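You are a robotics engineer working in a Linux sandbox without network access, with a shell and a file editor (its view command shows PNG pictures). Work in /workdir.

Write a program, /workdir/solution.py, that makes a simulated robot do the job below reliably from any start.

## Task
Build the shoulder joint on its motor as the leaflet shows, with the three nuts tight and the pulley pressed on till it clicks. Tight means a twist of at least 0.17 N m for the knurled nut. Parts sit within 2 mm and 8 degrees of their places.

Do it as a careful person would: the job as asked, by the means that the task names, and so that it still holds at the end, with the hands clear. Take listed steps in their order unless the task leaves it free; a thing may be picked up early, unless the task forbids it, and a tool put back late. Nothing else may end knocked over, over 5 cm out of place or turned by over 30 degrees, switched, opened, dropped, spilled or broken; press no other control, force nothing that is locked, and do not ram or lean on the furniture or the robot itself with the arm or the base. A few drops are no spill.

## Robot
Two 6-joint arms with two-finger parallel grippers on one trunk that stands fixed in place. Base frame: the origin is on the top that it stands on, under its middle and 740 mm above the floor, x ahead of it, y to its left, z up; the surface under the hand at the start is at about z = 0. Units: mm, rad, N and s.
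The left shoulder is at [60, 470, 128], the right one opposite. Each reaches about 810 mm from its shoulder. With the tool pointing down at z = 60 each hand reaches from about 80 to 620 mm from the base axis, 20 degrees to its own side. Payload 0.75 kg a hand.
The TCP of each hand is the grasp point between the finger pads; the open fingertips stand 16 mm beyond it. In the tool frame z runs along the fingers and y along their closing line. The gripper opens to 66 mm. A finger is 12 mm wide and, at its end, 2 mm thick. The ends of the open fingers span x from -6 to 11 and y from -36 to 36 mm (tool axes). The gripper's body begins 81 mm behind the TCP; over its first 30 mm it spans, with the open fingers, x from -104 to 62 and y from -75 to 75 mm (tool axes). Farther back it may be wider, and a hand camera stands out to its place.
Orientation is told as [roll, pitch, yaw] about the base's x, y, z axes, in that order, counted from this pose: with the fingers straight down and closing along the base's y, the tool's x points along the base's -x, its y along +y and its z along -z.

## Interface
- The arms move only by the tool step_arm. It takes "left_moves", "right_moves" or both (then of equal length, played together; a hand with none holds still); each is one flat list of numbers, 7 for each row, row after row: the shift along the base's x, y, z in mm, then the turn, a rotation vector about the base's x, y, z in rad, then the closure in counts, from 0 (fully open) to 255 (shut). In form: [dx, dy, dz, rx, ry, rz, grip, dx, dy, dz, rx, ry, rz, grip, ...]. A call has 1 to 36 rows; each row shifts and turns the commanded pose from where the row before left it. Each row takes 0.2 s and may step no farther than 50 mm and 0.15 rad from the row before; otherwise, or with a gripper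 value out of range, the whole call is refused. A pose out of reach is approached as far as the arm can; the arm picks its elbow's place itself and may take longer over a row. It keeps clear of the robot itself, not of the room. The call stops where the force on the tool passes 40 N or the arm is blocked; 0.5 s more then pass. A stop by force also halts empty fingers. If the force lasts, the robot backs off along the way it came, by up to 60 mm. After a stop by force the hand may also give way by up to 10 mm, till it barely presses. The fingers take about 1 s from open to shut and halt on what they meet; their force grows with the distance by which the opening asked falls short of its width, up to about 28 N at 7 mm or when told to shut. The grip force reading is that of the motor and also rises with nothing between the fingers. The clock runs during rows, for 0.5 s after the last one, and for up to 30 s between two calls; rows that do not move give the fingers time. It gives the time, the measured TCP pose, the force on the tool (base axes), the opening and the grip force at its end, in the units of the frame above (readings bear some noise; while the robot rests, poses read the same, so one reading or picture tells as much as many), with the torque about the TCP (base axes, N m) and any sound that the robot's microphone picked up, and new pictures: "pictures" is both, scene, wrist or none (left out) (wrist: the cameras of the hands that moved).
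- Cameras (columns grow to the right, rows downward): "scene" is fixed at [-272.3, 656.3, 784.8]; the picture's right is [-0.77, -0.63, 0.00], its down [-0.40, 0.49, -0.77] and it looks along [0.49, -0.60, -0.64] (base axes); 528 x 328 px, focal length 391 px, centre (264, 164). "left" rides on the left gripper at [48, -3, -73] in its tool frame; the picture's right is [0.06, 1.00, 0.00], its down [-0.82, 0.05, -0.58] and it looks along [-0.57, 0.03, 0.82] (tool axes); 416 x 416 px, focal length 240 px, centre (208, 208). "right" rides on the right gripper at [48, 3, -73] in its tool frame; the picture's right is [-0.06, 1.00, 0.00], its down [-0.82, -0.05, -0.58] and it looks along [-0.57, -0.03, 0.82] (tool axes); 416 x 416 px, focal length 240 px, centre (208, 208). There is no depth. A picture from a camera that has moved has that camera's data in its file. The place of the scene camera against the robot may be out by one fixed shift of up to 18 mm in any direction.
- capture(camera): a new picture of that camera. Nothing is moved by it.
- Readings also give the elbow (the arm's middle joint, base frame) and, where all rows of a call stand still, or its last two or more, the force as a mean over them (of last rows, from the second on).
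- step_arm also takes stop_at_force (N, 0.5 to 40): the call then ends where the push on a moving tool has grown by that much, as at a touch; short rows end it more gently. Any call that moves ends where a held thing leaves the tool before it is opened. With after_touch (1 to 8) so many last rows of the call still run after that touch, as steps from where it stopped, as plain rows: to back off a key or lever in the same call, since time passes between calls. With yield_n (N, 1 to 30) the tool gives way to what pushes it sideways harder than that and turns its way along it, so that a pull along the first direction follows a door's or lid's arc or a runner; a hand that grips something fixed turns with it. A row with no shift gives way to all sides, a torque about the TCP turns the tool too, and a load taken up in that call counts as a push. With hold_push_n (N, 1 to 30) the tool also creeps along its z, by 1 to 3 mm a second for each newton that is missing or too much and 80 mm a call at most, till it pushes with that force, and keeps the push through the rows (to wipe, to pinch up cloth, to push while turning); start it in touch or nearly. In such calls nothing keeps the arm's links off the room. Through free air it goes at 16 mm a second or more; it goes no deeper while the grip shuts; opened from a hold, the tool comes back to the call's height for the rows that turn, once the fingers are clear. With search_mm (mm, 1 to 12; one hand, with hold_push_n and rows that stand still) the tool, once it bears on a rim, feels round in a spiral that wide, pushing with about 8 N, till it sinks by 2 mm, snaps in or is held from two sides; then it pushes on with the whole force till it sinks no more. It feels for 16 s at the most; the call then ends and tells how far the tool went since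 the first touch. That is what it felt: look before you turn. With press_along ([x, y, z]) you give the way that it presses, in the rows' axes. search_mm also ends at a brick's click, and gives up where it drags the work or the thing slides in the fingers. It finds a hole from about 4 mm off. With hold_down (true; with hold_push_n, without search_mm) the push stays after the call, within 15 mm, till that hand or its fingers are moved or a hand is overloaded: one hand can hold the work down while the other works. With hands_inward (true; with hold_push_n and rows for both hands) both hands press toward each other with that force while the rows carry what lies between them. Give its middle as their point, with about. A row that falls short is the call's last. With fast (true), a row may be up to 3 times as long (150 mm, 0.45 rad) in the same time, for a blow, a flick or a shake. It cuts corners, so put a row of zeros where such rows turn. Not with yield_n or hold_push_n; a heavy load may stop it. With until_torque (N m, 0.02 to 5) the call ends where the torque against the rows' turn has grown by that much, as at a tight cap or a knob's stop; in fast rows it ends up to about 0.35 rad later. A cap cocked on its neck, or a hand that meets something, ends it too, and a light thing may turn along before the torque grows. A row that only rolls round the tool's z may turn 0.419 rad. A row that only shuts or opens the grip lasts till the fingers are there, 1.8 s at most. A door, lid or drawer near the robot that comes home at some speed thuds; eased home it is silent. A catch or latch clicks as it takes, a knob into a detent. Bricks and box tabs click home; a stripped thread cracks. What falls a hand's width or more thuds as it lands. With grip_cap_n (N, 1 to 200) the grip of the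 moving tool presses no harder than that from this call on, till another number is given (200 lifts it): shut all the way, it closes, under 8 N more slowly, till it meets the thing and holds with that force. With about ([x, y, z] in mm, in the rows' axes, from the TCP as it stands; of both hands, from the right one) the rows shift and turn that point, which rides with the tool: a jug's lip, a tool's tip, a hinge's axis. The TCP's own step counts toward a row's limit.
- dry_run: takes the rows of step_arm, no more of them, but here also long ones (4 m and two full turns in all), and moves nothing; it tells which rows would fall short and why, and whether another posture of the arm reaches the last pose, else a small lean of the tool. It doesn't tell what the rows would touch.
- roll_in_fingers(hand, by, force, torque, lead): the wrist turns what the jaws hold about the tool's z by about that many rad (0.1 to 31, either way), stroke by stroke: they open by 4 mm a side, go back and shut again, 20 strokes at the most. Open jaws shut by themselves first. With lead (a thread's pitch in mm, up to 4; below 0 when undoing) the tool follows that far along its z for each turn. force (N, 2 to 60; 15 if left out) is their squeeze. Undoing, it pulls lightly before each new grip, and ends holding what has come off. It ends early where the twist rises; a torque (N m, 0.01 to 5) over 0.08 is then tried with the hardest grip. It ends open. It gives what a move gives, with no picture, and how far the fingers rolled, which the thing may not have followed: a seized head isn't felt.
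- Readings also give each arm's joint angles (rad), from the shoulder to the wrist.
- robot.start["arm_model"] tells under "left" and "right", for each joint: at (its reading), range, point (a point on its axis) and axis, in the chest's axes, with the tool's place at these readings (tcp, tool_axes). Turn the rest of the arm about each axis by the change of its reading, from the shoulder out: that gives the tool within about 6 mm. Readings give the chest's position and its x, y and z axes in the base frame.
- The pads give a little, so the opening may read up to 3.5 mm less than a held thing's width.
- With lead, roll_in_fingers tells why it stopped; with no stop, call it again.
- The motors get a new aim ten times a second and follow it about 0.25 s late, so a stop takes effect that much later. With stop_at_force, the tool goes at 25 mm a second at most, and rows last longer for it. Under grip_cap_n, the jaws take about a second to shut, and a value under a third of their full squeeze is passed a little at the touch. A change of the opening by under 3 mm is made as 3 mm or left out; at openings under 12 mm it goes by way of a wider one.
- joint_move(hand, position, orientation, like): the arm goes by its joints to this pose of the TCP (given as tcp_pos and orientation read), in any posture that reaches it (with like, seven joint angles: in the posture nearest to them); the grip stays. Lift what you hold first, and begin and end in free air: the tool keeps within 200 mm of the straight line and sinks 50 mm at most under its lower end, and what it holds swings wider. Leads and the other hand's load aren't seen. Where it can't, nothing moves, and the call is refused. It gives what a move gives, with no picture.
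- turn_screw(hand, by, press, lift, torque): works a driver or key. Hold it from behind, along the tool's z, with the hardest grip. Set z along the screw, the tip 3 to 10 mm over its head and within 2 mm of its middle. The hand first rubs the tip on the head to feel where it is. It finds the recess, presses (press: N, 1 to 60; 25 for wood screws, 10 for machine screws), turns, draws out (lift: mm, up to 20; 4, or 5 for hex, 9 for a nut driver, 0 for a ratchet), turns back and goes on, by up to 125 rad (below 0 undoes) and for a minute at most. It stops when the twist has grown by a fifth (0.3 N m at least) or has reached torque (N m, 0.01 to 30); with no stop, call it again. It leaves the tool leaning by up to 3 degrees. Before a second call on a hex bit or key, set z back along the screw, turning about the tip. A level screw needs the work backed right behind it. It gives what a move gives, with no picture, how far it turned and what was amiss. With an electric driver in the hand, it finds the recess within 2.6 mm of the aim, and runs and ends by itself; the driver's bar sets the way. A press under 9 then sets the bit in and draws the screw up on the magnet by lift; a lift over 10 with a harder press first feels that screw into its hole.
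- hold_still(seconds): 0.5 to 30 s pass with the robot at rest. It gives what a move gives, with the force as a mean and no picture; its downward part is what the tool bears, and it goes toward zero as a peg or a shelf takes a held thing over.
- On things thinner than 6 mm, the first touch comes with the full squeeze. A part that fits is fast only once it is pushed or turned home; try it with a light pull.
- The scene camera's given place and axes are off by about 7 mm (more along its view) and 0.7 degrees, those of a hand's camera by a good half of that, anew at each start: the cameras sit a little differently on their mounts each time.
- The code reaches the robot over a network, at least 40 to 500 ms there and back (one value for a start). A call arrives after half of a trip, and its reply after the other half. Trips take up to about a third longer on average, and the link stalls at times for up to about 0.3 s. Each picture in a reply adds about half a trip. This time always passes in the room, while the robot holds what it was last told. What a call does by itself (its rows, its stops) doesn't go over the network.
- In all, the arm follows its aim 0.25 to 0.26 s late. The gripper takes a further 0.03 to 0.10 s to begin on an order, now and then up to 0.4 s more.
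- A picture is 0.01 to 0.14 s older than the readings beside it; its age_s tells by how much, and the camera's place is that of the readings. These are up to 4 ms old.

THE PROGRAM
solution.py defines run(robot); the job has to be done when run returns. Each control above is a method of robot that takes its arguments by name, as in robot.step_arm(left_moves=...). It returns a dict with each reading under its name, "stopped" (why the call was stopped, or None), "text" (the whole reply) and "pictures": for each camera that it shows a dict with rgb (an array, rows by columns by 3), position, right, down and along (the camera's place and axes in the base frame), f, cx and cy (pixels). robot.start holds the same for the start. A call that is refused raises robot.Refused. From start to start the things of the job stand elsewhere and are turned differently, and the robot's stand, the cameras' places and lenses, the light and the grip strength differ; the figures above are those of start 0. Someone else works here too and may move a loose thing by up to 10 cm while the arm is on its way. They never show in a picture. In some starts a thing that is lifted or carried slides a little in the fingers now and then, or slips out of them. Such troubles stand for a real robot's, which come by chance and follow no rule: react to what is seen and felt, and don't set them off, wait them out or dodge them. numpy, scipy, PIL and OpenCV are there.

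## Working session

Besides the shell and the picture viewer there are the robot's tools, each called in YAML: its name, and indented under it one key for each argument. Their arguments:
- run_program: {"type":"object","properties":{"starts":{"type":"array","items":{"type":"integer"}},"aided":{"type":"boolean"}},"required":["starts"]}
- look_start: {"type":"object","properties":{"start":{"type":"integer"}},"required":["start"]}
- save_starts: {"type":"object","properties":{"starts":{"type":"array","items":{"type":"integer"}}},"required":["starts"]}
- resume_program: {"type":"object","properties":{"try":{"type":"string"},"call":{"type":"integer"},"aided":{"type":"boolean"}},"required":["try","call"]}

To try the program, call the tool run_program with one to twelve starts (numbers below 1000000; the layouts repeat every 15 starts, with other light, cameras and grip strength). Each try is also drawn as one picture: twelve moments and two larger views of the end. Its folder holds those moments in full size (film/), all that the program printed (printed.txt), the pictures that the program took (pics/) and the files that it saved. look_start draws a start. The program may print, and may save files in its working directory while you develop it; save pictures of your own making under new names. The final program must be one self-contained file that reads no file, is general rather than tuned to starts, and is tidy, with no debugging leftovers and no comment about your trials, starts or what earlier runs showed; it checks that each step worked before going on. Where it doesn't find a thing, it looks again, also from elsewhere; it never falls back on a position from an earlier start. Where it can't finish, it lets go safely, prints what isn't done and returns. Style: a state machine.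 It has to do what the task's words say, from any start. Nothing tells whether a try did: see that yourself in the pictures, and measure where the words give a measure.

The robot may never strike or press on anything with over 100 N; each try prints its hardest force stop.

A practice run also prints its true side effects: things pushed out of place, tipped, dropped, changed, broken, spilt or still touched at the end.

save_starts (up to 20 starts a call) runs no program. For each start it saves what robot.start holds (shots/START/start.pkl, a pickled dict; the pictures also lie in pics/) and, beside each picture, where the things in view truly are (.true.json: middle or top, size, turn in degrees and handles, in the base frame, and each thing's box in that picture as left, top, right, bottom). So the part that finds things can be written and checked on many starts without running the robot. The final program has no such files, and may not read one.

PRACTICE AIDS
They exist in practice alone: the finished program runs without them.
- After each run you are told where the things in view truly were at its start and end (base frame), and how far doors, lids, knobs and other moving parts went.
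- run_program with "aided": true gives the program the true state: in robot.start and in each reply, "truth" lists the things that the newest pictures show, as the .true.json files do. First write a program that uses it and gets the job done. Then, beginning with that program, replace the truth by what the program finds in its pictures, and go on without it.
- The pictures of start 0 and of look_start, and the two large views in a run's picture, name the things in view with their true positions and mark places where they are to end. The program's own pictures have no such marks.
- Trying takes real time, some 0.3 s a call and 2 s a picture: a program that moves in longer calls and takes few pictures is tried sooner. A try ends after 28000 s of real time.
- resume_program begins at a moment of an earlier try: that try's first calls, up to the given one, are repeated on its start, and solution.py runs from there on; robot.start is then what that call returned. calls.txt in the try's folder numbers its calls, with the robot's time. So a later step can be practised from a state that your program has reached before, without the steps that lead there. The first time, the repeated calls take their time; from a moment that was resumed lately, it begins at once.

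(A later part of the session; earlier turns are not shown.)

```bash
cd /workdir/dev; cat src/80_job.py
```

```text
# ---------------------------------------------------------------- the job, as a state machine

SURVEYS = (((270, 90), (60, 170), (110, 290), (290, 250), (260, 380)),
           ((180, 110), (20, 110), (20, 260), (160, 230), (180, 330), (340, 350), (370, 200), (350, 40)))
HOVER = 45.
CRUISE = 135.
SNUG, TIGHT = .13, .28      # N m at the wrist, its own friction included
SETBACKS = 6                # so many are borne for each part


class Job:
    """Each state is a method that does one thing, checks it and returns the next state."""

    def __init__(self, robot):
        self.robot = robot
        self.arms = {hand: Arm(robot, hand) for hand in ('left', 'right')}
        self.arm = None
        self.todo, self.done = list(STEPS), []
        self.part = self.grip = self.seat = self.held = self.target = self.remedy = None
        self.setbacks, self.searches, self.letdowns = 0, 0, []
        self.on_motor = self.threaded = self.fastened = False

    def advance(self, state):
        try:
            return state()
        except (Trouble, self.robot.Refused) as trouble:
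            print(f'{state.__name__}: {trouble}')
            debug('TROUBLE', why=str(trouble))
            self.setbacks, self.remedy = self.setbacks + 1, getattr(trouble, 'remedy', None)
            if state in (self.give_up, self.finish):
                return self.report
            return self.recover if self.setbacks <= SETBACKS else self.give_up

    # ---- what is known

    @property
    def step(self):
        return self.todo[0]

    @property
    def kind(self):
        return self.step.kind

    def assembly(self):
        shape = motor_shape()
        for step in self.done:
            shape.add(step.kind.shape, step.seat)
        return shape

    def obstacles(self):
        shape = Shape().solid(68, 0, PLATE, *self.arm.motor[:2, 3]).add(self.assembly(), self.arm.motor, edges=False)
        for item in self.arm.stock:
            if item is not self.part:
                shape.add(item.kind.shape, item.pose, edges=False)
        return shape

    def tool_at(self, point, lean=0.):
        """The tool pose that has the held part at a point of the motor, turned as on its seat."""
        tilt = rot(polar(lean, (self.step.rock or 0) + PI / 2))
        return self.target @ frame(point, tilt @ self.seat[:3, :3]) @ inv(self.held)

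    def where(self):
        """The held part's origin in the motor's frame."""
        return (inv(self.target) @ self.arm.pose @ self.held)[:3, 3]

    def holding(self):
        return self.held is not None and -6 < self.arm.gap - self.kind.width < 2.5

    # ---- looking

    def look_at_motor(self, picture):
        """Where the motor is in this picture; None if it is not near its place."""
        shape, motor = self.assembly(), self.arm.motor
        fit = picture.fit(shape, motor, (2, 2, .7, .004, .004, .02))
        if fit.score < .55:
            again = picture.fit(shape, picture.slide(shape, motor, 30), (10, 10, .7, .004, .004, .1))
            fit = again if again.score > fit.score + .05 else fit
        debug('motor', score=fit.score, cnt=fit.count, d=diff(inv(motor) @ fit.pose))
        return fit.pose if fit.score > .4 else None

    def look_at_held(self, picture):
        """Finds how the part sits in the fingers, in which it may have slid or swung."""
        kind, tool = self.kind, self.arm.pose
        if not self.holding():
            raise Trouble(f'the {kind.name} is not in the fingers')
        turn = .03 if kind.period and kind is not HUB else .001
        fit = picture.fit(kind.shape, tool @ self.held, (1, 1, .8, .03, .03, turn))
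        if fit.score < .55:
            pads = frame((PAD_MIDDLE, 0, 13))
            for swing in (0, -.12, .12, -.25, .25):
                T = picture.slide(kind.shape, tool @ pads @ bump([0, 0, 0, 0, swing, 0]) @ inv(pads) @ self.held, 16)
                other = picture.fit(kind.shape, T, (3, 3, 3, .06, .06, 3 * turn))
                fit = other if other.score > fit.score + .06 else fit
        debug('held', score=fit.score, cnt=fit.count, d=diff(inv(self.held) @ inv(tool) @ fit.pose), gap=self.arm.gap)
        if fit.score > .3:
            self.held = inv(tool) @ fit.pose
        picture.in_front = [(kind.shape, tool @ self.held)]

    def look_at_both(self):
        picture = self.arm.picture()
        self.look_at_held(picture)
        self.target = self.look_at_motor(picture)
        if self.target is None:
            raise Trouble('the motor is not where it was', self.relocate)

    def look_at_part(self, picture):
        """Finds where the chosen part now stands, if it is still there."""
        kind, part = self.kind, self.part
        spread = (4, 4, .8, .003, .003, .05 if kind.period and kind is not HUB else .001)
        prior = upright((*part.pose[:2, 3], part.height), yaw_of(part.pose))
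        fit = picture.fit(kind.shape, picture.slide(kind.shape, part.pose, 12), spread, prior)
        debug('refit', score=fit.score, cnt=fit.count, d=diff(inv(part.pose) @ fit.pose), z=fit.pose[2, 3], paint=painted_right(picture, kind, fit.pose))
        if fit.score < .38 or not painted_right(picture, kind, fit.pose):
            self.letdowns.append(part.at)
            self.arm.stock = []
            raise Trouble(f'the {kind.name} is not where it was seen')
        part.pose = upright(fit.pose[:3, 3], yaw_of(fit.pose))

    def look_at_seat(self, picture):
        """Finds the part on its seat or on the way there: its fit, and how far it is above the seat."""
        step, kind = self.step, self.kind
        picture.in_front = [(kind.shape, self.arm.motor @ step.seat)]
        motor = self.look_at_motor(picture)
        if motor is None:
            return None, 0.
        seat = motor @ step.seat
        picture.in_front = [(self.assembly(), motor)]
        fit = picture.fit(kind.shape, seat, (.4, .4, 1.5, .01, .01, .02))
        for rise in np.arange(2.5, step.entry[2] - step.seat[2, 3] + 2, 2.5):
            other = picture.fit(kind.shape, raised(seat, rise), (.6, .6, 1.5, .04, .04, .03))
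            fit = other if other.score > fit.score + .05 else fit
        debug('check', score=fit.score, cnt=fit.count, d=diff(inv(seat) @ fit.pose), paint=painted_right(picture, kind, fit.pose))
        return fit, (inv(seat) @ fit.pose)[2, 3]

    # ---- moving

    def travel(self, goal, look=True):
        hang = 0 if self.held is None else max(0, self.kind.bite)
        self.arm.move(*route(self.arm, goal, CRUISE + hang), look=look)

    def rest_pose(self, arm):
        side = np.sign(arm.shoulder[1])
        return hanging((250, side * 300, 220), -side * .73)

    def shift(self, path):
        """Leads the held part through these small offsets (x, y, z, turn) from where it is."""
        steps = self.arm.fine_steps(self.held[:3, 3]) @ frame(R=self.target[:3, :3])
        self.arm.nudge([steps @ offset for offset in path])

    def sink(self, goal, rocking):
        """Lowers the held part to a point, pressing lightly; where it sticks, it is rocked from side to side."""
        step, strokes = self.step, 0
        for _ in range(30):
            miss = goal - self.where()
            if miss[2] > -.7 or strokes == (8 if step.rock is None else 14) or not self.holding():
                break
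            turn = rotvec(self.tool_at(goal)[:3, :3] @ self.arm.pose[:3, :3].T)[2] * bool(self.kind.period)
            if rocking:
                way = strokes * .8 * PI if step.rock is None else step.rock + strokes * PI
                side = miss + polar(2.5, way)
                turn += step.twist * (0, 1, 1, 0, -1, -1)[strokes % 6]
                self.shift([(side[0] * k, side[1] * k, -min(2, 3.5 * k), turn * k) for k in (.2, .4, .6, .8, 1, 1)])
            else:
                self.shift([(miss[0], miss[1], max(miss[2] - .5, -5) * k, turn) for k in (.3, .7, 1)])
            sunk = (goal - self.where() - miss)[2]
            debug('rock' if rocking else 'sink', off=self.where() - goal, z=self.where()[2], Fz=self.arm.reply[self.arm.hand + '_ft_force'][2])
            strokes += rocking
            rocking = sunk < 1.2 or (rocking and step.rock is not None)
        return self.where()[2] < goal[2] + .7

    def let_go(self):
        arm = self.arm
        arm.nudge([np.zeros(6)])
        arm.grip(max(arm.gap, self.kind.width + 5), grip_cap_n=200)
        self.held = None
        arm.move(raised(arm.pose, 15), raised(arm.pose, HOVER), free=False)
        arm.counts = 0

    # ---- states: finding and fetching a part

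    def start(self):
        for arm in self.arms.values():
            arm.jump(self.rest_pose(arm))
        return self.next_part

    def next_part(self):
        if not self.todo:
            return self.finish
        if self.arm not in (None, self.arms[self.kind.hand]):
            self.travel(self.rest_pose(self.arm), look=False)
        self.arm, self.part = self.arms[self.kind.hand], None
        if self.arm.motor is None:
            calibrate(self.arm)
        return self.choose if any(item.kind is self.kind for item in self.arm.stock) else self.survey

    def survey(self):
        """Looks over the arm's side of the table; after a vain search, from nearer and more places."""
        arm, again = self.arm, min(self.searches, 1)
        arm.stock = []
        for x, y in SURVEYS[again]:
            at = np.array([x, y * np.sign(arm.shoulder[1]), 0.])
            self.travel(arm.viewpoint(at, 310 - 40 * again, .5 * (self.searches > 1), .12, -110))
            picture = arm.picture()
            take_stock(arm, picture, KINDS, at, 210)
            if again:
                take_stock(arm, picture, [self.kind], at, 210, .45)
        debug('stock', items=[(s.kind.name, *map(int, s.at[:2]), round(s.score, 2)) for s in arm.stock])
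        if not any(item.kind is self.kind for item in arm.stock):
            self.searches += 1
            raise Trouble(f'no {self.kind.name} was found')
        return self.choose

    def choose(self):
        def promise(item):
            return item.score - .3 * sum(norm((item.at - at)[:2]) < 10 for at in self.letdowns)
        self.part = max((item for item in self.arm.stock if item.kind is self.kind), key=promise)
        return self.find_pins if self.kind is HUB else self.plan_grip

    def find_pins(self):
        """Looks under the hub's flange from the side to see how its pins stand."""
        arm, part = self.arm, self.part
        obstacles, votes = self.obstacles(), []
        views = [hanging(part.at + polar(-62, turn, 62), turn) for turn in np.arange(24) * PI / 12]
        views = [T for T in views if awkwardness(arm, T, 66, obstacles) < 100]
        for view in sorted(views, key=lambda T: awkwardness(arm, T, 66, obstacles))[:9:2]:
            if arm.reaches(*route(arm, view, CRUISE)):
                self.travel(view)
                picture = arm.picture()
                fit = fit_standing(picture, HUB, app(picture.slide(HUB.shape, part.pose, 12), HUB.middle))
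                if fit.score < .38:
                    break
                votes.append(pin_turn(picture, fit.pose))
                debug('pins', score=fit.score, turn=np.degrees(votes[-1][0]), margin=votes[-1][1])
                agreed = sum(margin * np.exp(5j * turn) for turn, margin in votes)
                if abs(agreed) > .12:
                    part.pose = upright(fit.pose[:3, 3], np.angle(agreed) / 5)
                    return self.plan_grip
        self.letdowns.append(part.at)
        arm.stock = []
        raise Trouble("the hub's pins cannot be seen")

    def plan_grip(self):
        """Picks the grip that suits both the part's place and its seat."""
        arm, kind, step = self.arm, self.kind, self.step
        obstacles, seat = self.obstacles(), raised(arm.motor @ step.seat, step.goals[-1][2] - step.seat[2, 3] - 1)
        options = []
        for lean in (0, .07, .14, .21, .3, -.07, -.14) if kind is not NUT and kind.grips is None else (0,):
            for grip in kind.grips or [(turn, *kind.middle[:2]) for turn in np.arange(0, kind.period or .1, PI / 18)]:
                held = in_hand(kind, *grip, lean)
                takes = [awkwardness(arm, T @ inv(held), kind.width + 9, obstacles) for T in twins(kind, self.part.pose)]
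                puts = [awkwardness(arm, T @ inv(held), kind.width + 4, obstacles) for T in twins(kind, seat)]
                options += [(cost + min(puts) + 200 * abs(lean), k, np.argmin(puts), held) for k, cost in enumerate(takes)]
            if min(option[0] for option in options) < 14:
                break
        for cost, take, put, held in sorted(options, key=lambda option: option[0])[:40]:
            pose = twins(kind, self.part.pose)[take]
            tool = pose @ inv(held)
            if cost < 250 and arm.reaches(*route(arm, raised(tool, HOVER), CRUISE), tool):
                self.grip, self.seat, self.part.pose = held, twins(kind, step.seat)[put], pose
                debug('choose', kind=kind.name, cost=cost, at=self.part.at, roll=wrap(yaw_of(tool) - arm.heading(tool[:3, 3])), lean=tilt_of(held))
                return self.approach
        self.letdowns.append(self.part.at)
        raise Trouble(f'the {kind.name} cannot be reached')

    def approach(self):
        self.arm.counts = 0
        self.travel(raised(self.part.pose @ inv(self.grip), HOVER))
        self.look_at_part(self.arm.picture())
        return self.take

    def take(self):
        arm, kind, part = self.arm, self.kind, self.part
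        arm.grip(kind.width + 9)
        arm.move(part.pose @ inv(self.grip), look=True)
        self.look_at_part(arm.picture())
        arm.settle(part.pose @ inv(self.grip), np.array([PAD_MIDDLE, 0, 12]), .7, .02)
        held = inv(arm.pose) @ part.pose
        arm.grip(0, grip_cap_n=200)
        debug('take', gap=arm.gap, force=arm.reply[arm.hand + '_gripper_force'], off=app(held, kind.middle) - app(self.grip, kind.middle))
        self.held = frame((0, (app(self.grip, kind.middle) - app(held, kind.middle))[1], 0)) @ held
        arm.stock = [item for item in arm.stock if item is not part]
        arm.move(raised(arm.pose, 12), raised(arm.pose, HOVER), look=True, free=False)
        self.look_at_held(arm.picture())
        return self.carry

    # ---- states: putting it on the motor

    def carry(self):
        top = max(solid[4] for solid in self.assembly().solids)
        self.target, self.on_motor = self.arm.motor, True
        self.travel(self.tool_at((*self.step.entry[:2], top + 8), self.step.lean))
        self.look_at_both()
        return self.align

    def align(self):
        arm, step = self.arm, self.step
        arm.move(self.tool_at(step.entry + (0, 0, 3.5), step.lean), look=True)
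        self.look_at_both()
        arm.settle(self.tool_at(step.entry + (0, 0, 2.5), step.lean), self.held[:3, 3], .55, .01 if self.kind.period else 1.)
        debug('hover', off=self.where() - step.entry)
        return self.insert

    def insert(self):
        arm, step = self.arm, self.step
        for k, goal in enumerate(step.goals):
            for _ in range(5 if k else 0):
                before = self.where()[2]
                if before < goal[2] + 6.7:
                    break
                arm.move(self.tool_at((*goal[:2], max(before - 8, goal[2] + 3.7)), step.lean / 2), free=False)
                debug('down', off=self.where() - goal, z=self.where()[2], Fz=arm.reply[arm.hand + '_ft_force'][2])
                if before - self.where()[2] < 1.5:
                    break
            if not self.sink(goal, step.rock is not None and k > 0):
                if k and goal is step.goals[-1] and self.where()[2] < goal[2] + 4:
                    break
                raise Trouble(f'the {self.kind.name} does not go on')
        if step.goals[-1][2] < step.seat[2, 3] + 1.5:
            self.shift([(0, 0, -2, 0), (0, 0, -5, 0)])
            debug('seated', off=self.where() - step.seat[:3, 3], Fz=arm.reply[arm.hand + '_ft_force'][2])
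        return {NUT: self.tighten, PULLEY: self.press}.get(self.kind, self.release)

    def tighten(self):
        raise NotImplementedError

    def press(self):
        raise NotImplementedError

    def release(self):
        self.let_go()
        return self.check

    def check(self):
        fit, rise = self.look_at_seat(self.arm.picture())
        return self.tick_off if fit and fit.score > .45 and rise < 1.8 else self.inspect

    def inspect(self):
        """Looks at the seat from other sides; a part that hangs above it is taken again."""
        arm, kind, fits = self.arm, self.kind, []
        for roll in (0, .9, -.9):
            self.travel(arm.viewpoint(app(arm.motor @ self.step.seat, (0, 0, kind.level)), 155, roll, 0, -45))
            fit, rise = self.look_at_seat(arm.picture())
            fits.append(fit)
            if fit and fit.score > .45:
                if rise < 1.8 and (self.fastened or kind not in (NUT, PULLEY)):
                    return self.tick_off
                self.part = Sighting(kind, fit, fit.pose[2, 3])
                raise Trouble(f'the {kind.name} is not home', self.plan_grip)
        if not any(fits):
            raise Trouble('the motor is not where it was', self.relocate)
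        self.on_motor = False
        raise Trouble(f'the {kind.name} is not on the motor', self.survey)

    def tick_off(self):
        self.done.append(self.todo.pop(0))
        self.setbacks, self.searches, self.letdowns = 0, 0, []
        self.on_motor = self.threaded = self.fastened = False
        return self.next_part

    # ---- states: setbacks and the end

    def recover(self):
        """Backs off into free air."""
        arm = self.arm or self.arms['left']
        if self.held is not None and (self.threaded or not self.holding()):
            self.let_go()
        elif arm.pose[2, 3] < CRUISE:
            arm.move(raised(arm.pose, 12), raised(arm.pose, min(HOVER, CRUISE + 15 - arm.pose[2, 3])), free=False)
        if arm.astray:
            arm.jump(raised(arm.pose, 10))
        self.threaded = False
        return self.remedy or self.resume

    def resume(self):
        if self.arm is None:
            return self.start
        if self.holding():
            return self.carry
        self.held, self.arm.counts = None, 0
        return self.inspect if self.on_motor else self.next_part

    def relocate(self):
        """Finds the motor again after it has been moved."""
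        arm, old = self.arm, self.arm.motor
        for roll in (0, .8, -.8):
            self.travel(arm.viewpoint(old[:3, 3], 270, roll, 0, -90))
            fit = find_motor(arm.picture(), self.assembly(), old[:3, 3])
            debug('relocate', score=fit.score)
            if fit.score > .42:
                change = upright((*fit.pose[:2, 3], PLATE), yaw_of(fit.pose)) @ inv(old)
                for other in self.arms.values():
                    other.motor = None if other.motor is None else change @ other.motor
                return self.resume
        raise Trouble('the motor was not found', self.relocate)

    def give_up(self):
        """Sets down what the fingers hold, where it came from, and moves clear."""
        arm = self.arm or self.arms['left']
        if self.holding() and not self.threaded:
            home = self.part.pose @ inv(self.held)
            self.travel(raised(home, HOVER))
            arm.move(raised(home, 1), free=False)
        if self.held is not None:
            self.let_go()
        self.arm = arm
        return self.finish

    def finish(self):
        self.travel(self.rest_pose(self.arm), look=False)
        return self.report

    def report(self):
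        print('Not done: ' + ', '.join(step.kind.name for step in self.todo) if self.todo else 'The joint is built.')


def run(robot):
    job = Job(robot)
    state = job.start
    while state:
        state = job.advance(state)
```

```bash
cd /workdir/dev; cat x4.py; cat devhooks.py; cat res.py; cat build.sh; cat v.py
```

```text
def _rep(self, tag, **k):
    arm = self.arm; h = arm.hand
    debug(tag, **k, off=self.where() - self.step.seat[:3, 3], F=arm.reply[h + '_ft_force'], Tz=arm.reply[h + '_ft_torque'][2], gap=arm.gap, gf=arm.reply[h + '_gripper_force'], q6=arm.q[5], t=arm.reply['t'],
          motor=[(t['centre'], t['yaw']) for t in arm.reply.get('truth', []) if 'motor' in t['name']])
def tighten(self):
    arm = self.arm; self.threaded = True
    roll = lambda: wrap(yaw_of(arm.pose) - arm.heading(arm.pose[:3, 3]))
    stud = app(self.target @ self.step.seat, (0, 0, 0)); rise = 6
    arm.nudge([np.zeros(6)]); _rep(self, 'start')
    for k in range(12):
        try:
            if rise > .6: tw = arm.roll(roll() + 2.4)
            else: tw = arm.roll(min(roll() + 1.6, 4), .1, until_torque=.06)
        except Trouble: _rep(self, 'stop'); break
        _rep(self, 'stroke', twist=tw)
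        arm.nudge([np.zeros(6)]); arm.grip(42); arm.roll(roll() - 2.4, look=True); _rep(self, 'back')
        fit, rise = self.look_at_seat(arm.picture())
        arm.settle(hanging((*fit.pose[:2, 3], stud[2] + 21), yaw_of(arm.pose)), np.array([1, 0, 10.]), 1)
        arm.nudge([np.zeros(6)]); arm.grip(0); _rep(self, 'gripped')
    arm.send([arm.aim], look=True); _rep(self, 'seen'); arm.picture()
    for k in range(24):
        tw = arm.roll(.015, look=k % 3 == 2); _rep(self, 'slow', twist=tw)
    for k in range(3):
        tw = arm.roll(-.01); _rep(self, 'unwind', twist=tw)
    try: arm.roll(.3, .02, until_torque=.2, look=True)
    except Trouble: pass
    _rep(self, 'until'); self.fastened = True
    arm.grip(42); self.held = None; arm.send([raised(arm.aim, dz) for dz in (10, 25, 45, 60, 60)]); arm.jump(raised(arm.pose, 10))
    self.done.append(self.todo.pop(0)); self.todo = self.todo[-1:]; self.threaded = self.fastened = self.on_motor = False
    self.relocate()
    return self.next_part
def press(self):
    arm = self.arm
    arm.send([arm.aim], look=True); arm.picture(); _rep(self, 'before')
    for force in (3, 6, 10, 14, 18, 22, 26, 30, 34):
        arm.push(force, self.held[:3, 3], look=True); arm.picture(); _rep(self, 'push', force=force, tilt=np.degrees(tilt_of(arm.pose)), mean=arm.reply.get('right_mean force'))
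        if arm.clicks: break
    self.fastened = True
    return self.release
_sink = Job.sink
Job.tighten, Job.press = tighten, press
Job.sink = lambda self, goal, rocking: _sink(self, goal, rocking) or self.kind in (PULLEY, NUT)
SETBACKS = 0
def _restore(robot, blob, n, _r=restore):
    job, state = _r(robot, blob, n)
    for a in job.arms.values():
        a.clicks = 0; a.astray = False
        for s in a.stock: s.height = s.kind.rest
    return job, state
restore = _restore


# ---- development only
import pickle as _pickle, time as _time, base64 as _b64, zlib as _zlib, traceback as _tb
LOG = []; NOTES = []; LINES = []; BASE = [0]; STATES = {}
class Overtime(BaseException): pass
T0 = _time.time(); MAX_REAL = 1500; MAX_CALLS = 1300
class Proxy:
    def __init__(s, r): s._r = r; s.start = r.start; s.Refused = r.Refused
    def __getattr__(s, name):
        f = getattr(s._r, name)
        def g(**k):
            if _time.time() - T0 > MAX_REAL or len(LOG) > MAX_CALLS: raise Overtime()
            rep = f(**k)
            LOG.append(dict(n=BASE[0] + len(LOG) + 1, name=name, args=k, reply={a: b for a, b in rep.items() if a != 'pictures'}, pics=list(rep.get('pictures') or [])))
            extra = [l for l in rep['text'].split('\n') if not l.startswith(('left_', 'right_', 't:', 'chest', 'left joints allow', 'right joints allow', 'every row', 'hardest press', 'stops so far'))and l.strip()]
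            if extra: LINES.append('    %d %s says: %s' % (LOG[-1]['n'], name, ' | '.join(extra)[:400]))
            return rep
        return g
def note(tag, **k): NOTES.append(dict(tag=tag, n=BASE[0] + len(LOG), **k))
def _f(v):
    if isinstance(v, (float, np.floating)): return '%.2f' % v
    if isinstance(v, np.ndarray) and v.shape == (6,): v = v * [1, 1, 1, 57.3, 57.3, 57.3]
    if isinstance(v, np.ndarray): return '[' + ' '.join('%.2f' % x for x in v.ravel()) + ']'
    return str(v)
def debug(tag, **k):
    note(tag, **k); LINES.append('  %d %s ' % (BASE[0] + len(LOG), tag) + ' '.join('%s=%s' % (a, _f(b)) for a, b in k.items()))
def dump():
    open('trace.txt', 'w').write('\n'.join(LINES) + '\n'); _pickle.dump(dict(log=LOG, notes=NOTES, states=STATES), open('log.pkl', 'wb'))
_picture = Arm.picture
def _lpicture(s, *a, **k):
    p = _picture(s, *a, **k)
    note('pic', hand=s.hand, q=s.q, gap=s.gap, pose=p.pose, zero=s.zero, mount=s.mount, f=p.f); return p
Arm.picture = _lpicture
np.set_printoptions(precision=2, suppress=True, linewidth=200)
def _plain(v):
    if isinstance(v, Kind): return ('K', KINDS.index(v))
    if isinstance(v, Step): return ('S', STEPS.index(v))
    if isinstance(v, Sighting): return ('G', {a: _plain(b) for a, b in vars(v).items()})
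    if isinstance(v, list): return ('L', [_plain(x) for x in v])
    return ('V', v)
def _rich(v):
    t, x = v
    if t == 'G': o = Sighting.__new__(Sighting); o.__dict__.update({a: _rich(b) for a, b in x.items()}); return o
    return KINDS[x] if t == 'K' else STEPS[x] if t == 'S' else [_rich(y) for y in x] if t == 'L' else x
def snapshot(job, state):
    d = dict(state=state, hand=job.arm and job.arm.hand, job={a: _plain(b) for a, b in vars(job).items() if a not in ('robot', 'arms', 'arm') and not callable(b)},
             arms={h: {a: _plain(b) for a, b in vars(m).items() if a not in ('robot', 'reply')} for h, m in job.arms.items()})
    STATES[BASE[0] + len(LOG), state] = _pickle.dumps(d)
def restore(robot, blob, n):
    d = _pickle.loads(_zlib.decompress(_b64.b64decode(blob))); BASE[0] = n
    class R0: pass
    init = Arm.__init__; Arm.__init__ = lambda s, r, h: None
    job = Job(robot); Arm.__init__ = init
    job.__dict__.update({a: _rich(b) for a, b in d['job'].items()})
    for h, m in d['arms'].items():
        a = job.arms[h]; a.__dict__.update({k: _rich(b) for k, b in m.items()}); a.robot = robot; a.reply = {'pictures': {}}
        if job.part is not None: a.stock = [job.part if s.kind is job.part.kind and np.allclose(s.pose, job.part.pose) else s for s in a.stock]
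    job.arm = job.arms.get(d['hand'])
    return job, getattr(job, d['state'])
RESUME = None; STOP = 99; SKIP = 0
def run(robot):
    global T0
    robot = Proxy(robot); T0 = t0 = _time.time()
    if RESUME: job, state = restore(robot, *RESUME)
    else: job = Job(robot); state = job.start; job.todo = job.todo[SKIP:]
    try:
        while state and len(job.done) < STOP:
            LINES.append('%d %s %s t=%s' % (BASE[0] + len(LOG), state.__name__.upper(), job.todo[0].kind.name if job.todo else '', next((l['reply']['t'] for l in LOG[::-1] if 't' in l['reply']), 0)))
            snapshot(job, state.__name__)
            if _time.time() - T0 > MAX_REAL or len(LINES) > 6000: raise Overtime()
            state = job.advance(state) if hasattr(job, 'advance') else state()
    except (Exception, Overtime) as e:
        LINES.append(_tb.format_exc()); print('EXC', repr(e))
    finally:
        print('done', len(job.done), 'real', int(_time.time() - t0)); dump()
"""res.py RUN CALL STATE [STOP] -> builds solution.py that resumes there; res.py STOP -> builds one from the start"""
import sys,glob,pickle,zlib,base64,os
a=sys.argv[1:]
if len(a)<3: t='STOP = %s\n'%(a[0] if a else 99)
else:
    st=pickle.load(open(sorted(glob.glob(f'/workdir/runs/{a[0]}*'))[0]+'/log.pkl','rb'))['states']
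    t='RESUME = (%r, %s)\nSTOP = %s\n'%(base64.b64encode(zlib.compress(st[int(a[1]),a[2]])),a[1],a[3] if len(a)>3 else 99)
open('/workdir/dev/_cfg.py','w').write(t);os.system('/workdir/dev/build.sh _cfg.py '+os.environ.get('X',''))
#!/bin/bash
cd /workdir/dev; cat src/*.py > lib.py
if [ -z "$1" ]; then cp lib.py ../solution.py; else cat lib.py devhooks.py "$@" > ../solution.py; fi
python3 -c "import ast;ast.parse(open('/workdir/solution.py').read())"
"""v.py RUN n1 n2 ... [scale=2] : shows pictures of these calls"""
from ld import *
import sys
o=dict(a.split('=') for a in sys.argv[2:] if '=' in a);R=Run(sys.argv[1]);ims=[]
for a in sys.argv[2:]:
    if '=' in a: continue
    p=R.pic(int(a));h=float(o.get('half',0))
    ims.append(draw(p,[],int(o.get('scale',2)),app(p.tool,(4,0,float(o.get('z',20)))) if h else None,h))
sheet(ims,int(o.get('cols',2)))
```

```bash
cd /workdir/dev; cat src/20_vision.py src/50_calib.py src/60_find.py src/70_plan.py
```

```text
# ---------------------------------------------------------------- fitting models to the edges in a picture

class Shape:
    """Edges of a thing in its own frame, and upright cylinders that hide what lies behind them."""

    def __init__(self):
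        self.points = np.zeros((0, 3))
        self.along = np.zeros((0, 3))
        self.solids = []
        self.sides = []

    def curve(self, points, along):
        self.points = np.vstack([self.points, points])
        self.along = np.vstack([self.along, along / norm(along, axis=1)[:, None]])
        return self

    def ring(self, r, z, x=0., y=0., start=0., end=2 * PI):
        n = max(3, int((end - start) * round(r + .01) / .8))
        a = start + (np.arange(n) + .5) / n * (end - start)
        return self.curve(np.c_[x + r * np.cos(a), y + r * np.sin(a), z + 0 * a], np.c_[-np.sin(a), np.cos(a), 0 * a])

    def line(self, a, b, n):
        a, b = np.array(a, float), np.array(b, float)
        return self.curve(a + np.linspace(.1, .9, n)[:, None] * (b - a), np.tile(b - a, (n, 1)))

    def solid(self, r, z0, z1, x=0., y=0.):
        self.solids.append((x, y, r, z0, z1))
        return self

    def post(self, r, z0, z1, x=0., y=0.):
        self.sides.append((x, y, r, z0, z1))
        return self.solid(r, z0, z1, x, y)

    def add(self, other, T, edges=True):
        def moved(cylinders):
            return [(*app(T, (x, y, 0))[:2], r, z0 + T[2, 3], z1 + T[2, 3]) for x, y, r, z0, z1 in cylinders]
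        self.solids += moved(other.solids)
        if edges:
            self.sides += moved(other.sides)
            self.curve(app(T, other.points), other.along @ T[:3, :3].T)
        return self

    def hides(self, points, eye, grow=0.):
        if not self.solids:
            return np.zeros(len(points), bool)
        x, y, r, z0, z1 = np.array(self.solids).T
        d = eye - points
        ta = (z0 + .05 - grow - points[:, 2:]) / (d[:, 2:] + 1e-9)
        tb = (z1 - .05 + grow - points[:, 2:]) / (d[:, 2:] + 1e-9)
        lo, hi = np.maximum(np.minimum(ta, tb), 0), np.minimum(np.maximum(ta, tb), 1)
        ox, oy = points[:, :1] - x, points[:, 1:2] - y
        t = np.clip(-(ox * d[:, :1] + oy * d[:, 1:2]) / ((d[:, :2] ** 2).sum(1)[:, None] + 1e-9), lo, hi)
        return ((lo < hi) & (np.hypot(ox + t * d[:, :1], oy + t * d[:, 1:2]) < r - .05 + grow)).any(1)

    def distance(self, points):
        """How near these points come to the cylinders; below 0 if one is inside."""
        x, y, r, z0, z1 = np.array(self.solids).T
        out = np.hypot(points[:, :1] - x, points[:, 1:2] - y) - r
        over = np.maximum(points[:, 2:] - z1, z0 - points[:, 2:])
        return np.maximum(out, over).min()

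    def all_edges(self, eye):
        points, along = [self.points], [self.along]
        for x, y, r, z0, z1 in self.sides:
            d = np.hypot(eye[0] - x, eye[1] - y)
            if d > 1.3 * r:
                z = np.linspace(z0 + .5, z1 - .5, int(round(z1 - z0) * d / norm(eye) / .8) + 1)
                for side in (-1, 1):
                    a = np.arctan2(eye[1] - y, eye[0] - x) + side * np.arccos(r / d)
                    points.append(np.c_[x + r * np.cos(a) + 0 * z, y + r * np.sin(a) + 0 * z, z])
                    along.append(np.tile([0., 0., -side], (len(z), 1)))
        return np.vstack(points), np.vstack(along)


class Fit:
    """A pose found in a picture: how well the edges agree (0 to 1) and how firmly they fix it."""

    def __init__(self, pose, score=0., count=0, firmness=None):
        self.pose, self.score, self.count, self.firmness = pose, score, count, firmness


class Picture:
    def __init__(self, shot, pose):
        self.pose = pose
        self.f = shot['f']
        self.centre = np.array([shot['cx'], shot['cy']]) - .5
        self.image = cv2.GaussianBlur(np.asarray(shot['rgb']).astype(np.float32), (0, 0), .5)
        grey = self.image.mean(2)
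        self.noise = max(.35, 1.5 * np.median(abs(np.diff(grey, axis=1))))
        pale = (np.ptp(self.image, axis=2) < .25 * grey) & (grey > np.percentile(grey, 40))
        self.white = np.median(self.image[pale], axis=0) if pale.any() else np.full(3, grey.mean() + 1)
        self.hidden = np.zeros(grey.shape, np.uint8)
        self.in_front = []

    def project(self, points):
        q = app(inv(self.pose), points)
        return q[..., :2] / np.maximum(q[..., 2:], 1) * self.f + self.centre

    def sample(self, uv):
        uv = uv.astype(np.float32)
        return cv2.remap(self.image, uv[..., 0], uv[..., 1], cv2.INTER_LINEAR, borderMode=cv2.BORDER_REPLICATE)

    def hide(self, points):
        hull = cv2.convexHull(np.round(self.project(points)).astype(np.int32))
        cv2.fillConvexPoly(self.hidden, hull, 1)
        cv2.polylines(self.hidden, [hull], True, 1, 6)

    def shows(self, points):
        uv = self.project(points)
        size = np.array(self.hidden.shape[::-1])
        ij = np.clip(np.round(uv), 0, size - 1).astype(int)
        ok = (uv > 3).all(1) & (uv < size - 4).all(1) & (self.hidden[ij[:, 1], ij[:, 0]] == 0)
        for shape, T in self.in_front:
            ok &= ~shape.hides(app(inv(T), points), app(inv(T), self.pose[:3, 3]), 1.)
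        return ok

    def outline(self, shape, T):
        """The visible edge points of a shape, their pixels and their normals in the picture."""
        eye = app(inv(T), self.pose[:3, 3])
        points, along = shape.all_edges(eye)
        ok = self.shows(app(T, points))
        ok[ok] = ~shape.hides(points[ok], eye)
        points, along = points[ok], along[ok]
        uv = self.project(app(T, points))
        t = self.project(app(T, points + .01 * along)) - uv
        t /= norm(t, axis=1)[:, None] + 1e-12
        return points, uv, np.c_[t[:, 1], -t[:, 0]]

    def nearest_edges(self, uv, normal, reach):
        """How far along each normal the likeliest edge lies, and how clear it is."""
        k = int(np.ceil(4.4 * reach)) + 3
        s = np.arange(-k, k + 1) * .5
        across = uv[:, None] + s[:, None] * normal[:, None]
        side = (normal[:, ::-1] * [-1, 1])[:, None]
        profile = (self.sample(across - side) + self.sample(across) + self.sample(across + side)) / 3
        slope = norm(profile[:, 2:] - profile[:, :-2], axis=2) / 1.73
        a, b, c = slope[:, :-2], slope[:, 1:-1], slope[:, 2:]
        peak = (b >= a) & (b > c)
        offset = np.where(peak, s[2:-2] + .25 * (a - c) / np.minimum(a - 2 * b + c, -1e-6), 0)
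        clear = peak * b ** 2 / (b ** 2 + (5 * self.noise) ** 2)
        best = (clear * b ** .3 * np.exp(-.5 * (offset / reach) ** 2)).argmax(1)
        return offset[np.arange(len(uv)), best], clear[np.arange(len(uv)), best]

    def leverage(self, T, points, normal):
        """Pixels that each edge point moves along its normal for a small change of the pose."""
        seen = inv(self.pose) @ T
        q = app(seen, points)
        g = self.f * np.c_[normal / q[:, 2:], -(normal * q[:, :2]).sum(1) / q[:, 2] ** 2] @ seen[:3, :3]
        return np.c_[g, np.cross(points, g)]

    def fit(self, shape, T, spread, prior=None, reaches=(3, 2, 1.5, 1, 1, .8)):
        """Refines pose T; spread tells how far each of its six parts may stray from the prior."""
        prior = T if prior is None else prior
        hold = np.diag(np.asarray(spread, float) ** -2)
        for reach in reaches:
            points, uv, normal = self.outline(shape, T)
            if len(points) < 12:
                return Fit(T)
            offset, clear = self.nearest_edges(uv, normal, reach)
            A = self.leverage(T, points, normal)
            strayed, x = diff(inv(prior) @ T), np.zeros(6)
            for _ in range(4):
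                weight = clear / (1 + ((offset - A @ x) / (.5 * reach)) ** 2) ** 2
                firmness = A.T @ (A * weight[:, None])
                x = np.linalg.solve(firmness + hold, A.T @ (weight * offset) - hold @ strayed)
            T = T @ bump(x)
        return Fit(T, float((clear * np.exp(-((offset - A @ x) / .85) ** 2)).mean()), len(points), firmness)

    def slide(self, shape, T, reach):
        """Shifts pose T across the picture, by up to reach pixels, to where its outline matches best."""
        points, uv, normal = self.outline(shape, T)
        if len(points) < 12:
            return T
        soft = cv2.GaussianBlur(self.image, (0, 0), .7)
        gx, gy = cv2.Sobel(soft, -1, 1, 0) / 8, cv2.Sobel(soft, -1, 0, 1) / 8
        votes = np.zeros((2 * reach + 1,) * 2, np.float32)
        sector = np.round(np.arctan2(normal[:, 1], normal[:, 0]) / (PI / 8)).astype(int) % 8
        for k in set(sector):
            c, s = float(np.cos(k * PI / 8)), float(np.sin(k * PI / 8))
            edge = np.maximum(norm(gx * c + gy * s, axis=2) - norm(gy * c - gx * s, axis=2), 0)
            edge = (edge / (edge + 4 * self.noise) * (self.hidden == 0)).astype(np.float32)
            edge = np.pad(cv2.GaussianBlur(edge, (0, 0), 1), reach)
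            for u, v in np.round(uv[sector == k]).astype(int):
                votes += edge[v:v + 2 * reach + 1, u:u + 2 * reach + 1]
        v, u = np.unravel_index(votes.argmax(), votes.shape)
        depth = app(inv(self.pose) @ T, points)[:, 2].mean()
        return frame(self.pose[:3, :2] @ [u - reach, v - reach] * depth / self.f) @ T


class Plan:
    """A picture redrawn as seen from straight above, true to scale at one height."""

    def __init__(self, picture, z, middle, half, cell=1.):
        self.z, self.cell = z, cell
        self.corner = np.array(middle[:2]) - half
        steps = np.arange(0, 2 * half, cell)
        x, y = np.meshgrid(self.corner[0] + steps, self.corner[1] + steps)
        points = np.dstack([x, y, z + 0 * x])
        self.image = picture.sample(picture.project(points))
        self.valid = picture.shows(points.reshape(-1, 3)).reshape(x.shape).astype(np.float32)
        gx, gy = cv2.Sobel(self.image, -1, 1, 0) / 8, cv2.Sobel(self.image, -1, 0, 1) / 8
        cos2, sin2 = (gx * gx - gy * gy).sum(2), (2 * gx * gy).sum(2)
        damp = self.valid / (np.hypot(cos2, sin2) + 3 * (2 * picture.noise) ** 2)
        self.cos2, self.sin2 = cos2 * damp, sin2 * damp

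    def kernel(self, inner, outer):
        steps = np.arange(-int(outer / self.cell) - 1, int(outer / self.cell) + 2) * self.cell
        x, y = np.meshgrid(steps, steps)
        r = np.hypot(x, y)
        k = np.clip(np.minimum(r - inner, outer - r) / self.cell + .5, 0, 1)
        return k / k.sum(), np.arctan2(y, x)

    def roundness(self, r):
        """For each cell, how much of a circle of radius r round it is an edge."""
        k, angle = self.kernel(r - self.cell, r + self.cell)
        return cv2.filter2D(self.cos2, -1, k * np.cos(2 * angle)) + cv2.filter2D(self.sin2, -1, k * np.sin(2 * angle))

    def colour(self, inner, outer):
        return cv2.filter2D(self.image, -1, self.kernel(inner, outer)[0])

    def peaks(self, score, least, apart):
        size = 2 * int(apart / self.cell) + 1
        rows, cols = np.nonzero((score >= cv2.dilate(score, np.ones((size, size)))) & (score > least))
        found = [(float(score[i, j]), np.r_[self.corner + np.array([j, i]) * self.cell, self.z]) for i, j in zip(rows, cols)]
        return sorted(found, key=lambda item: -item[0])


# ---------------------------------------------------------------- calibration on the fingers and the motor

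def find_mount(arm):
    """Finds where the camera sits from the outline of the fingers at several openings."""
    poses, weights = [], []
    for gap in (16, 40, 66):
        arm.grip(gap)
        arm.send([arm.aim], look=True)
        picture, shape = arm.picture(masked=False), finger_shape(arm.gap)
        fits = []
        for depth in (-5, 0, 5):
            T = picture.slide(shape, frame(picture.pose[:3, 2] * depth) @ arm.pose, 30)
            fits.append(picture.fit(shape, T, (6, 6, 6, .004, .004, .004), arm.pose, (6, 4, 3, 2, 1.5, 1, 1)))
        fit = max(fits, key=lambda f: f.score)
        if fit.score > .4:
            poses.append(inv(fit.pose) @ picture.pose)
            weights.append(fit.firmness)
    return list(zip(poses, weights))


def find_motor(picture, shape, near):
    """Looks for the motor's rim round a point, then fits its pins, studs and triangle."""
    plan = Plan(picture, PLATE, near, 260, 2.)
    score = np.max([plan.roundness(r) for r in (62, 64.7, 67.5, 70.3, 73)], 0)
    best, spread = Fit(None), (20, 20, 20, .08, .08, 1)
    for _, at in plan.peaks(score, .2, 30)[:2]:
        fits = [picture.fit(shape, upright(at, yaw), spread, reaches=(5, 4, 3, 2, 1.5, 1)) for yaw in np.arange(15) * 2 * PI / 45]
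        T = max(fits, key=lambda f: f.score).pose
        fits = [picture.fit(shape, T @ upright((0, 0, 0), k * PI / 3), spread) for k in range(6)]
        best = max(fits + [best], key=lambda f: f.score)
    return best


def root(firmness, floor):
    """Square root of an information matrix, trusted no further than floor."""
    spread = np.linalg.inv(firmness + 1e-9 * np.eye(6)) + np.diag(np.square(floor))
    return np.linalg.inv(np.linalg.cholesky(spread))


def adjust(arm, mounts, views):
    """Solves for the joints' zero errors, the camera's mount and the motor's pose."""
    mounts = [(T, root(firmness, [.15] * 3 + [.004] * 3)) for T, firmness in mounts]
    views = [(q, seen, root(firmness, [.2] * 3 + [.001] * 3)) for q, seen, firmness in views]
    first = arm.chain(views[0][0])[0] @ arm.mount @ views[0][1]
    spread = np.r_[.015, .015, .015, .05, .05, .05, 5, 5, 5, .008, .008, .008]

    def residual(x):
        mount, motor = arm.given_mount @ bump(x[6:12]), upright((x[12], x[13], PLATE), x[14])
        parts = [x[:12] / spread] + [w @ diff(T @ inv(mount)) for T, w in mounts]
        parts += [w @ diff(inv(arm.chain(q + x[:6])[0] @ mount @ seen) @ motor) for q, seen, w in views]
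        return np.concatenate(parts)
    x = least_squares(residual, np.r_[np.zeros(12), first[:2, 3], yaw_of(first)])
    arm.zero, arm.mount = x[:6], arm.given_mount @ bump(x[6:12])
    return upright((x[12], x[13], PLATE), x[14])


def calibrate(arm):
    """Measures the arm's errors, and where the motor is, from several views of the motor."""
    mounts = find_mount(arm)
    if not mounts:
        raise Trouble(f'the {arm.hand} camera does not show the fingers')
    arm.mount = mounts[-1][0]
    for x, y in ((190, 0), (190, 90), (190, -90), (270, 0)):
        near = np.array([x, y, PLATE])
        arm.move(arm.viewpoint(near, 260, row=-70), look=True)
        picture = arm.picture()
        fit = find_motor(picture, motor_shape(), near)
        if fit.score > .5:
            break
    else:
        raise Trouble('the motor was not found')
    views = [(arm.q, inv(picture.pose) @ fit.pose, fit.firmness)]
    arm.motor, shape = adjust(arm, mounts, views), motor_shape()
    for distance, roll, pitch in ((190, 0, 0), (180, 1.2, 0), (170, 0, -.3), (180, -1.2, 0), (175, 0, .15)):
        view = arm.viewpoint(arm.motor[:3, 3], distance, roll, pitch, -55)
        if arm.spare(view) > 5:
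            arm.move(view, look=True)
            picture = arm.picture()
            fit = picture.fit(shape, picture.slide(shape, arm.motor, 25), (8, 8, 8, .03, .03, .05), arm.motor)
            if fit.score > .45:
                views.append((arm.q, inv(picture.pose) @ fit.pose, fit.firmness))
                arm.motor = adjust(arm, mounts, views)
    if len(views) < 3:
        raise Trouble(f'the {arm.hand} camera got too few clear views of the motor')


# ---------------------------------------------------------------- finding loose parts

def coloured(kind, rgb, white, shaded=False):
    """Which of these colours a part of this kind can have."""
    hue, saturation, value = np.moveaxis(cv2.cvtColor((rgb / white).astype(np.float32), cv2.COLOR_RGB2HSV), -1, 0)
    if kind.hues is None:
        return (saturation < .25) & (shaded | ((value < .7) if kind is SLEEVE else (value > .5)))
    low, high = kind.hues
    return ((hue - low) % 360 < high - low) & (saturation > .3)


def painted_right(picture, kind, pose):
    """Whether the picture shows, on top of a part at this pose, a colour that its kind can have."""
    points = app(pose, [kind.middle + polar(np.mean(kind.paint), k * PI / 12, kind.level) for k in range(24)])
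    points = points[picture.shows(points)]
    return len(points) > 0 and coloured(kind, picture.sample(picture.project(points)[None]), picture.white, True).mean() > .25


def fit_standing(picture, kind, at):
    """Fits a part that stands with its middle near this point, however it is turned."""
    spread = (4, 4, .7, .003, .003, .5)
    turns = np.arange(0, kind.period, 4 / abs(kind.shape.points[:, :2]).max()) if kind.period and kind is not HUB else [0]
    fits = []
    for turn in turns:
        T = upright((at[0], at[1], kind.rest), turn) @ frame(-kind.middle)
        fits.append(picture.fit(kind.shape, T, spread, reaches=(3, 2, 1.5)))
    T = max(fits, key=lambda fit: fit.score).pose
    return picture.fit(kind.shape, T, spread, upright((*T[:2, 3], kind.rest), yaw_of(T)), (1.5, 1, .8))


def spot(picture, kind, near, half, least):
    """The parts of one kind that stand within half of a point, as far as this picture shows them."""
    plan = Plan(picture, kind.rest + kind.level, near, half + 30, .8)
    score = np.mean([plan.roundness(r) for r in kind.rings], 0) * coloured(kind, plan.colour(*kind.paint), picture.white)
    fits = [fit_standing(picture, kind, at) for _, at in plan.peaks(score, least + .05, 12)[:8]]
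    return [fit for fit in fits if fit.score > least]


class Sighting:
    turn_known = False

    def __init__(self, kind, fit, height):
        self.kind, self.pose, self.score, self.height = kind, fit.pose, fit.score, height
        self.at = app(fit.pose, kind.middle)


def take_stock(arm, picture, kinds, near, half, least=.6):
    """Adds the loose parts of these kinds that a picture shows to the arm's stock."""
    seen = [Sighting(kind, fit, kind.rest) for kind in kinds for fit in spot(picture, kind, near, half, least)]
    seen, arm.stock = sorted(seen + arm.stock, key=lambda item: -item.score), []
    for item in seen:
        if gap_xy(item.pose, arm.motor) > 72 and all(norm((item.at - other.at)[:2]) > 12 for other in arm.stock):
            arm.stock.append(item)


def pin_turn(picture, hub):
    """The hub's turn at which the picture shows its pins, and by how much that beats any other."""
    pins = hub_pins()
    fits = [picture.fit(pins, upright(hub[:3, 3], turn), (.05, .05, .05, .001, .001, .05), reaches=(1.5, 1, .8))
            for turn in np.arange(24) * HUB.period / 24]
    best = max(fits, key=lambda fit: fit.score)
    rival = max(fit.score for fit in fits if abs(wrap(yaw_of(fit.pose) - yaw_of(best.pose), HUB.period)) > .17)
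    return yaw_of(best.pose), best.score - rival


# ---------------------------------------------------------------- choosing grips and ways

PAD_MIDDLE = 3.9


def in_hand(kind, heading, x, y, lean):
    """The part's pose in the tool frame, for a grip round (x, y) with the tool so turned and leaning."""
    tool = hanging((x, y, kind.bite + 6 * abs(lean)), heading, lean) @ frame((-(1. if kind is NUT else PAD_MIDDLE), 0, -16))
    return inv(tool)


def twins(kind, pose, step=PI / 18):
    """All the poses in which a part is the same as in this one."""
    return [pose @ upright((0, 0, 0), turn) for turn in np.arange(0, 2 * PI - .01, kind.period or step)]


def awkwardness(arm, T, gap, obstacles):
    """How much speaks against a pose of the tool; 100 or more rules it out."""
    roll = abs(wrap(yaw_of(T) - arm.heading(T[:3, 3])))
    if roll > 2.6 or arm.spare(raised(T, 15)) < 0:
        return np.inf
    points = app(T, tool_points(gap))
    room = obstacles.distance(points)
    pole = pole_shape().distance(points)
    leaflet = (points[:, 0] - .55 * points[:, 2]).max() - 300
    wrist = app(T, arm.wrist)
    cost = 4 * roll ** 2 + 4 * max(0, 5 - room) ** 2 + .1 * max(0, 30 - pole) ** 2 + .01 * max(0, leaflet) ** 2
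    cost += .02 * max(0, 25 - arm.spare(raised(T, 45))) ** 2
    if norm((wrist - arm.shoulder)[:2]) < 200:
        arm.joints(raised(T, 8))
        cost += 100 * (arm.elbow[1] < WALL) + 4 * roll ** 2
    return cost


def route(arm, goal, height):
    """Poses that lead to the goal at no less than this height, well clear of the pole."""
    start = arm.pose
    if gap_xy(start, goal) < 25 and abs(wrap(yaw_of(start) - yaw_of(goal))) < .3:
        return [goal]
    poses = [raised(T, max(0, height - T[2, 3])) for T in (start, goal)]
    pole, points = pole_shape(), tool_points(66)[::2]
    ends = min(pole.distance(app(T, points)) for T in poses)
    if min(pole.distance(app(T, points)) for T in arm.between(*poses, False)) < min(25, ends - 3):
        at = np.array([200, .3 * arm.shoulder[1], max(T[2, 3] for T in poses)])
        poses.insert(1, hanging(at, arm.heading(at)))
    return poses + [goal]
```

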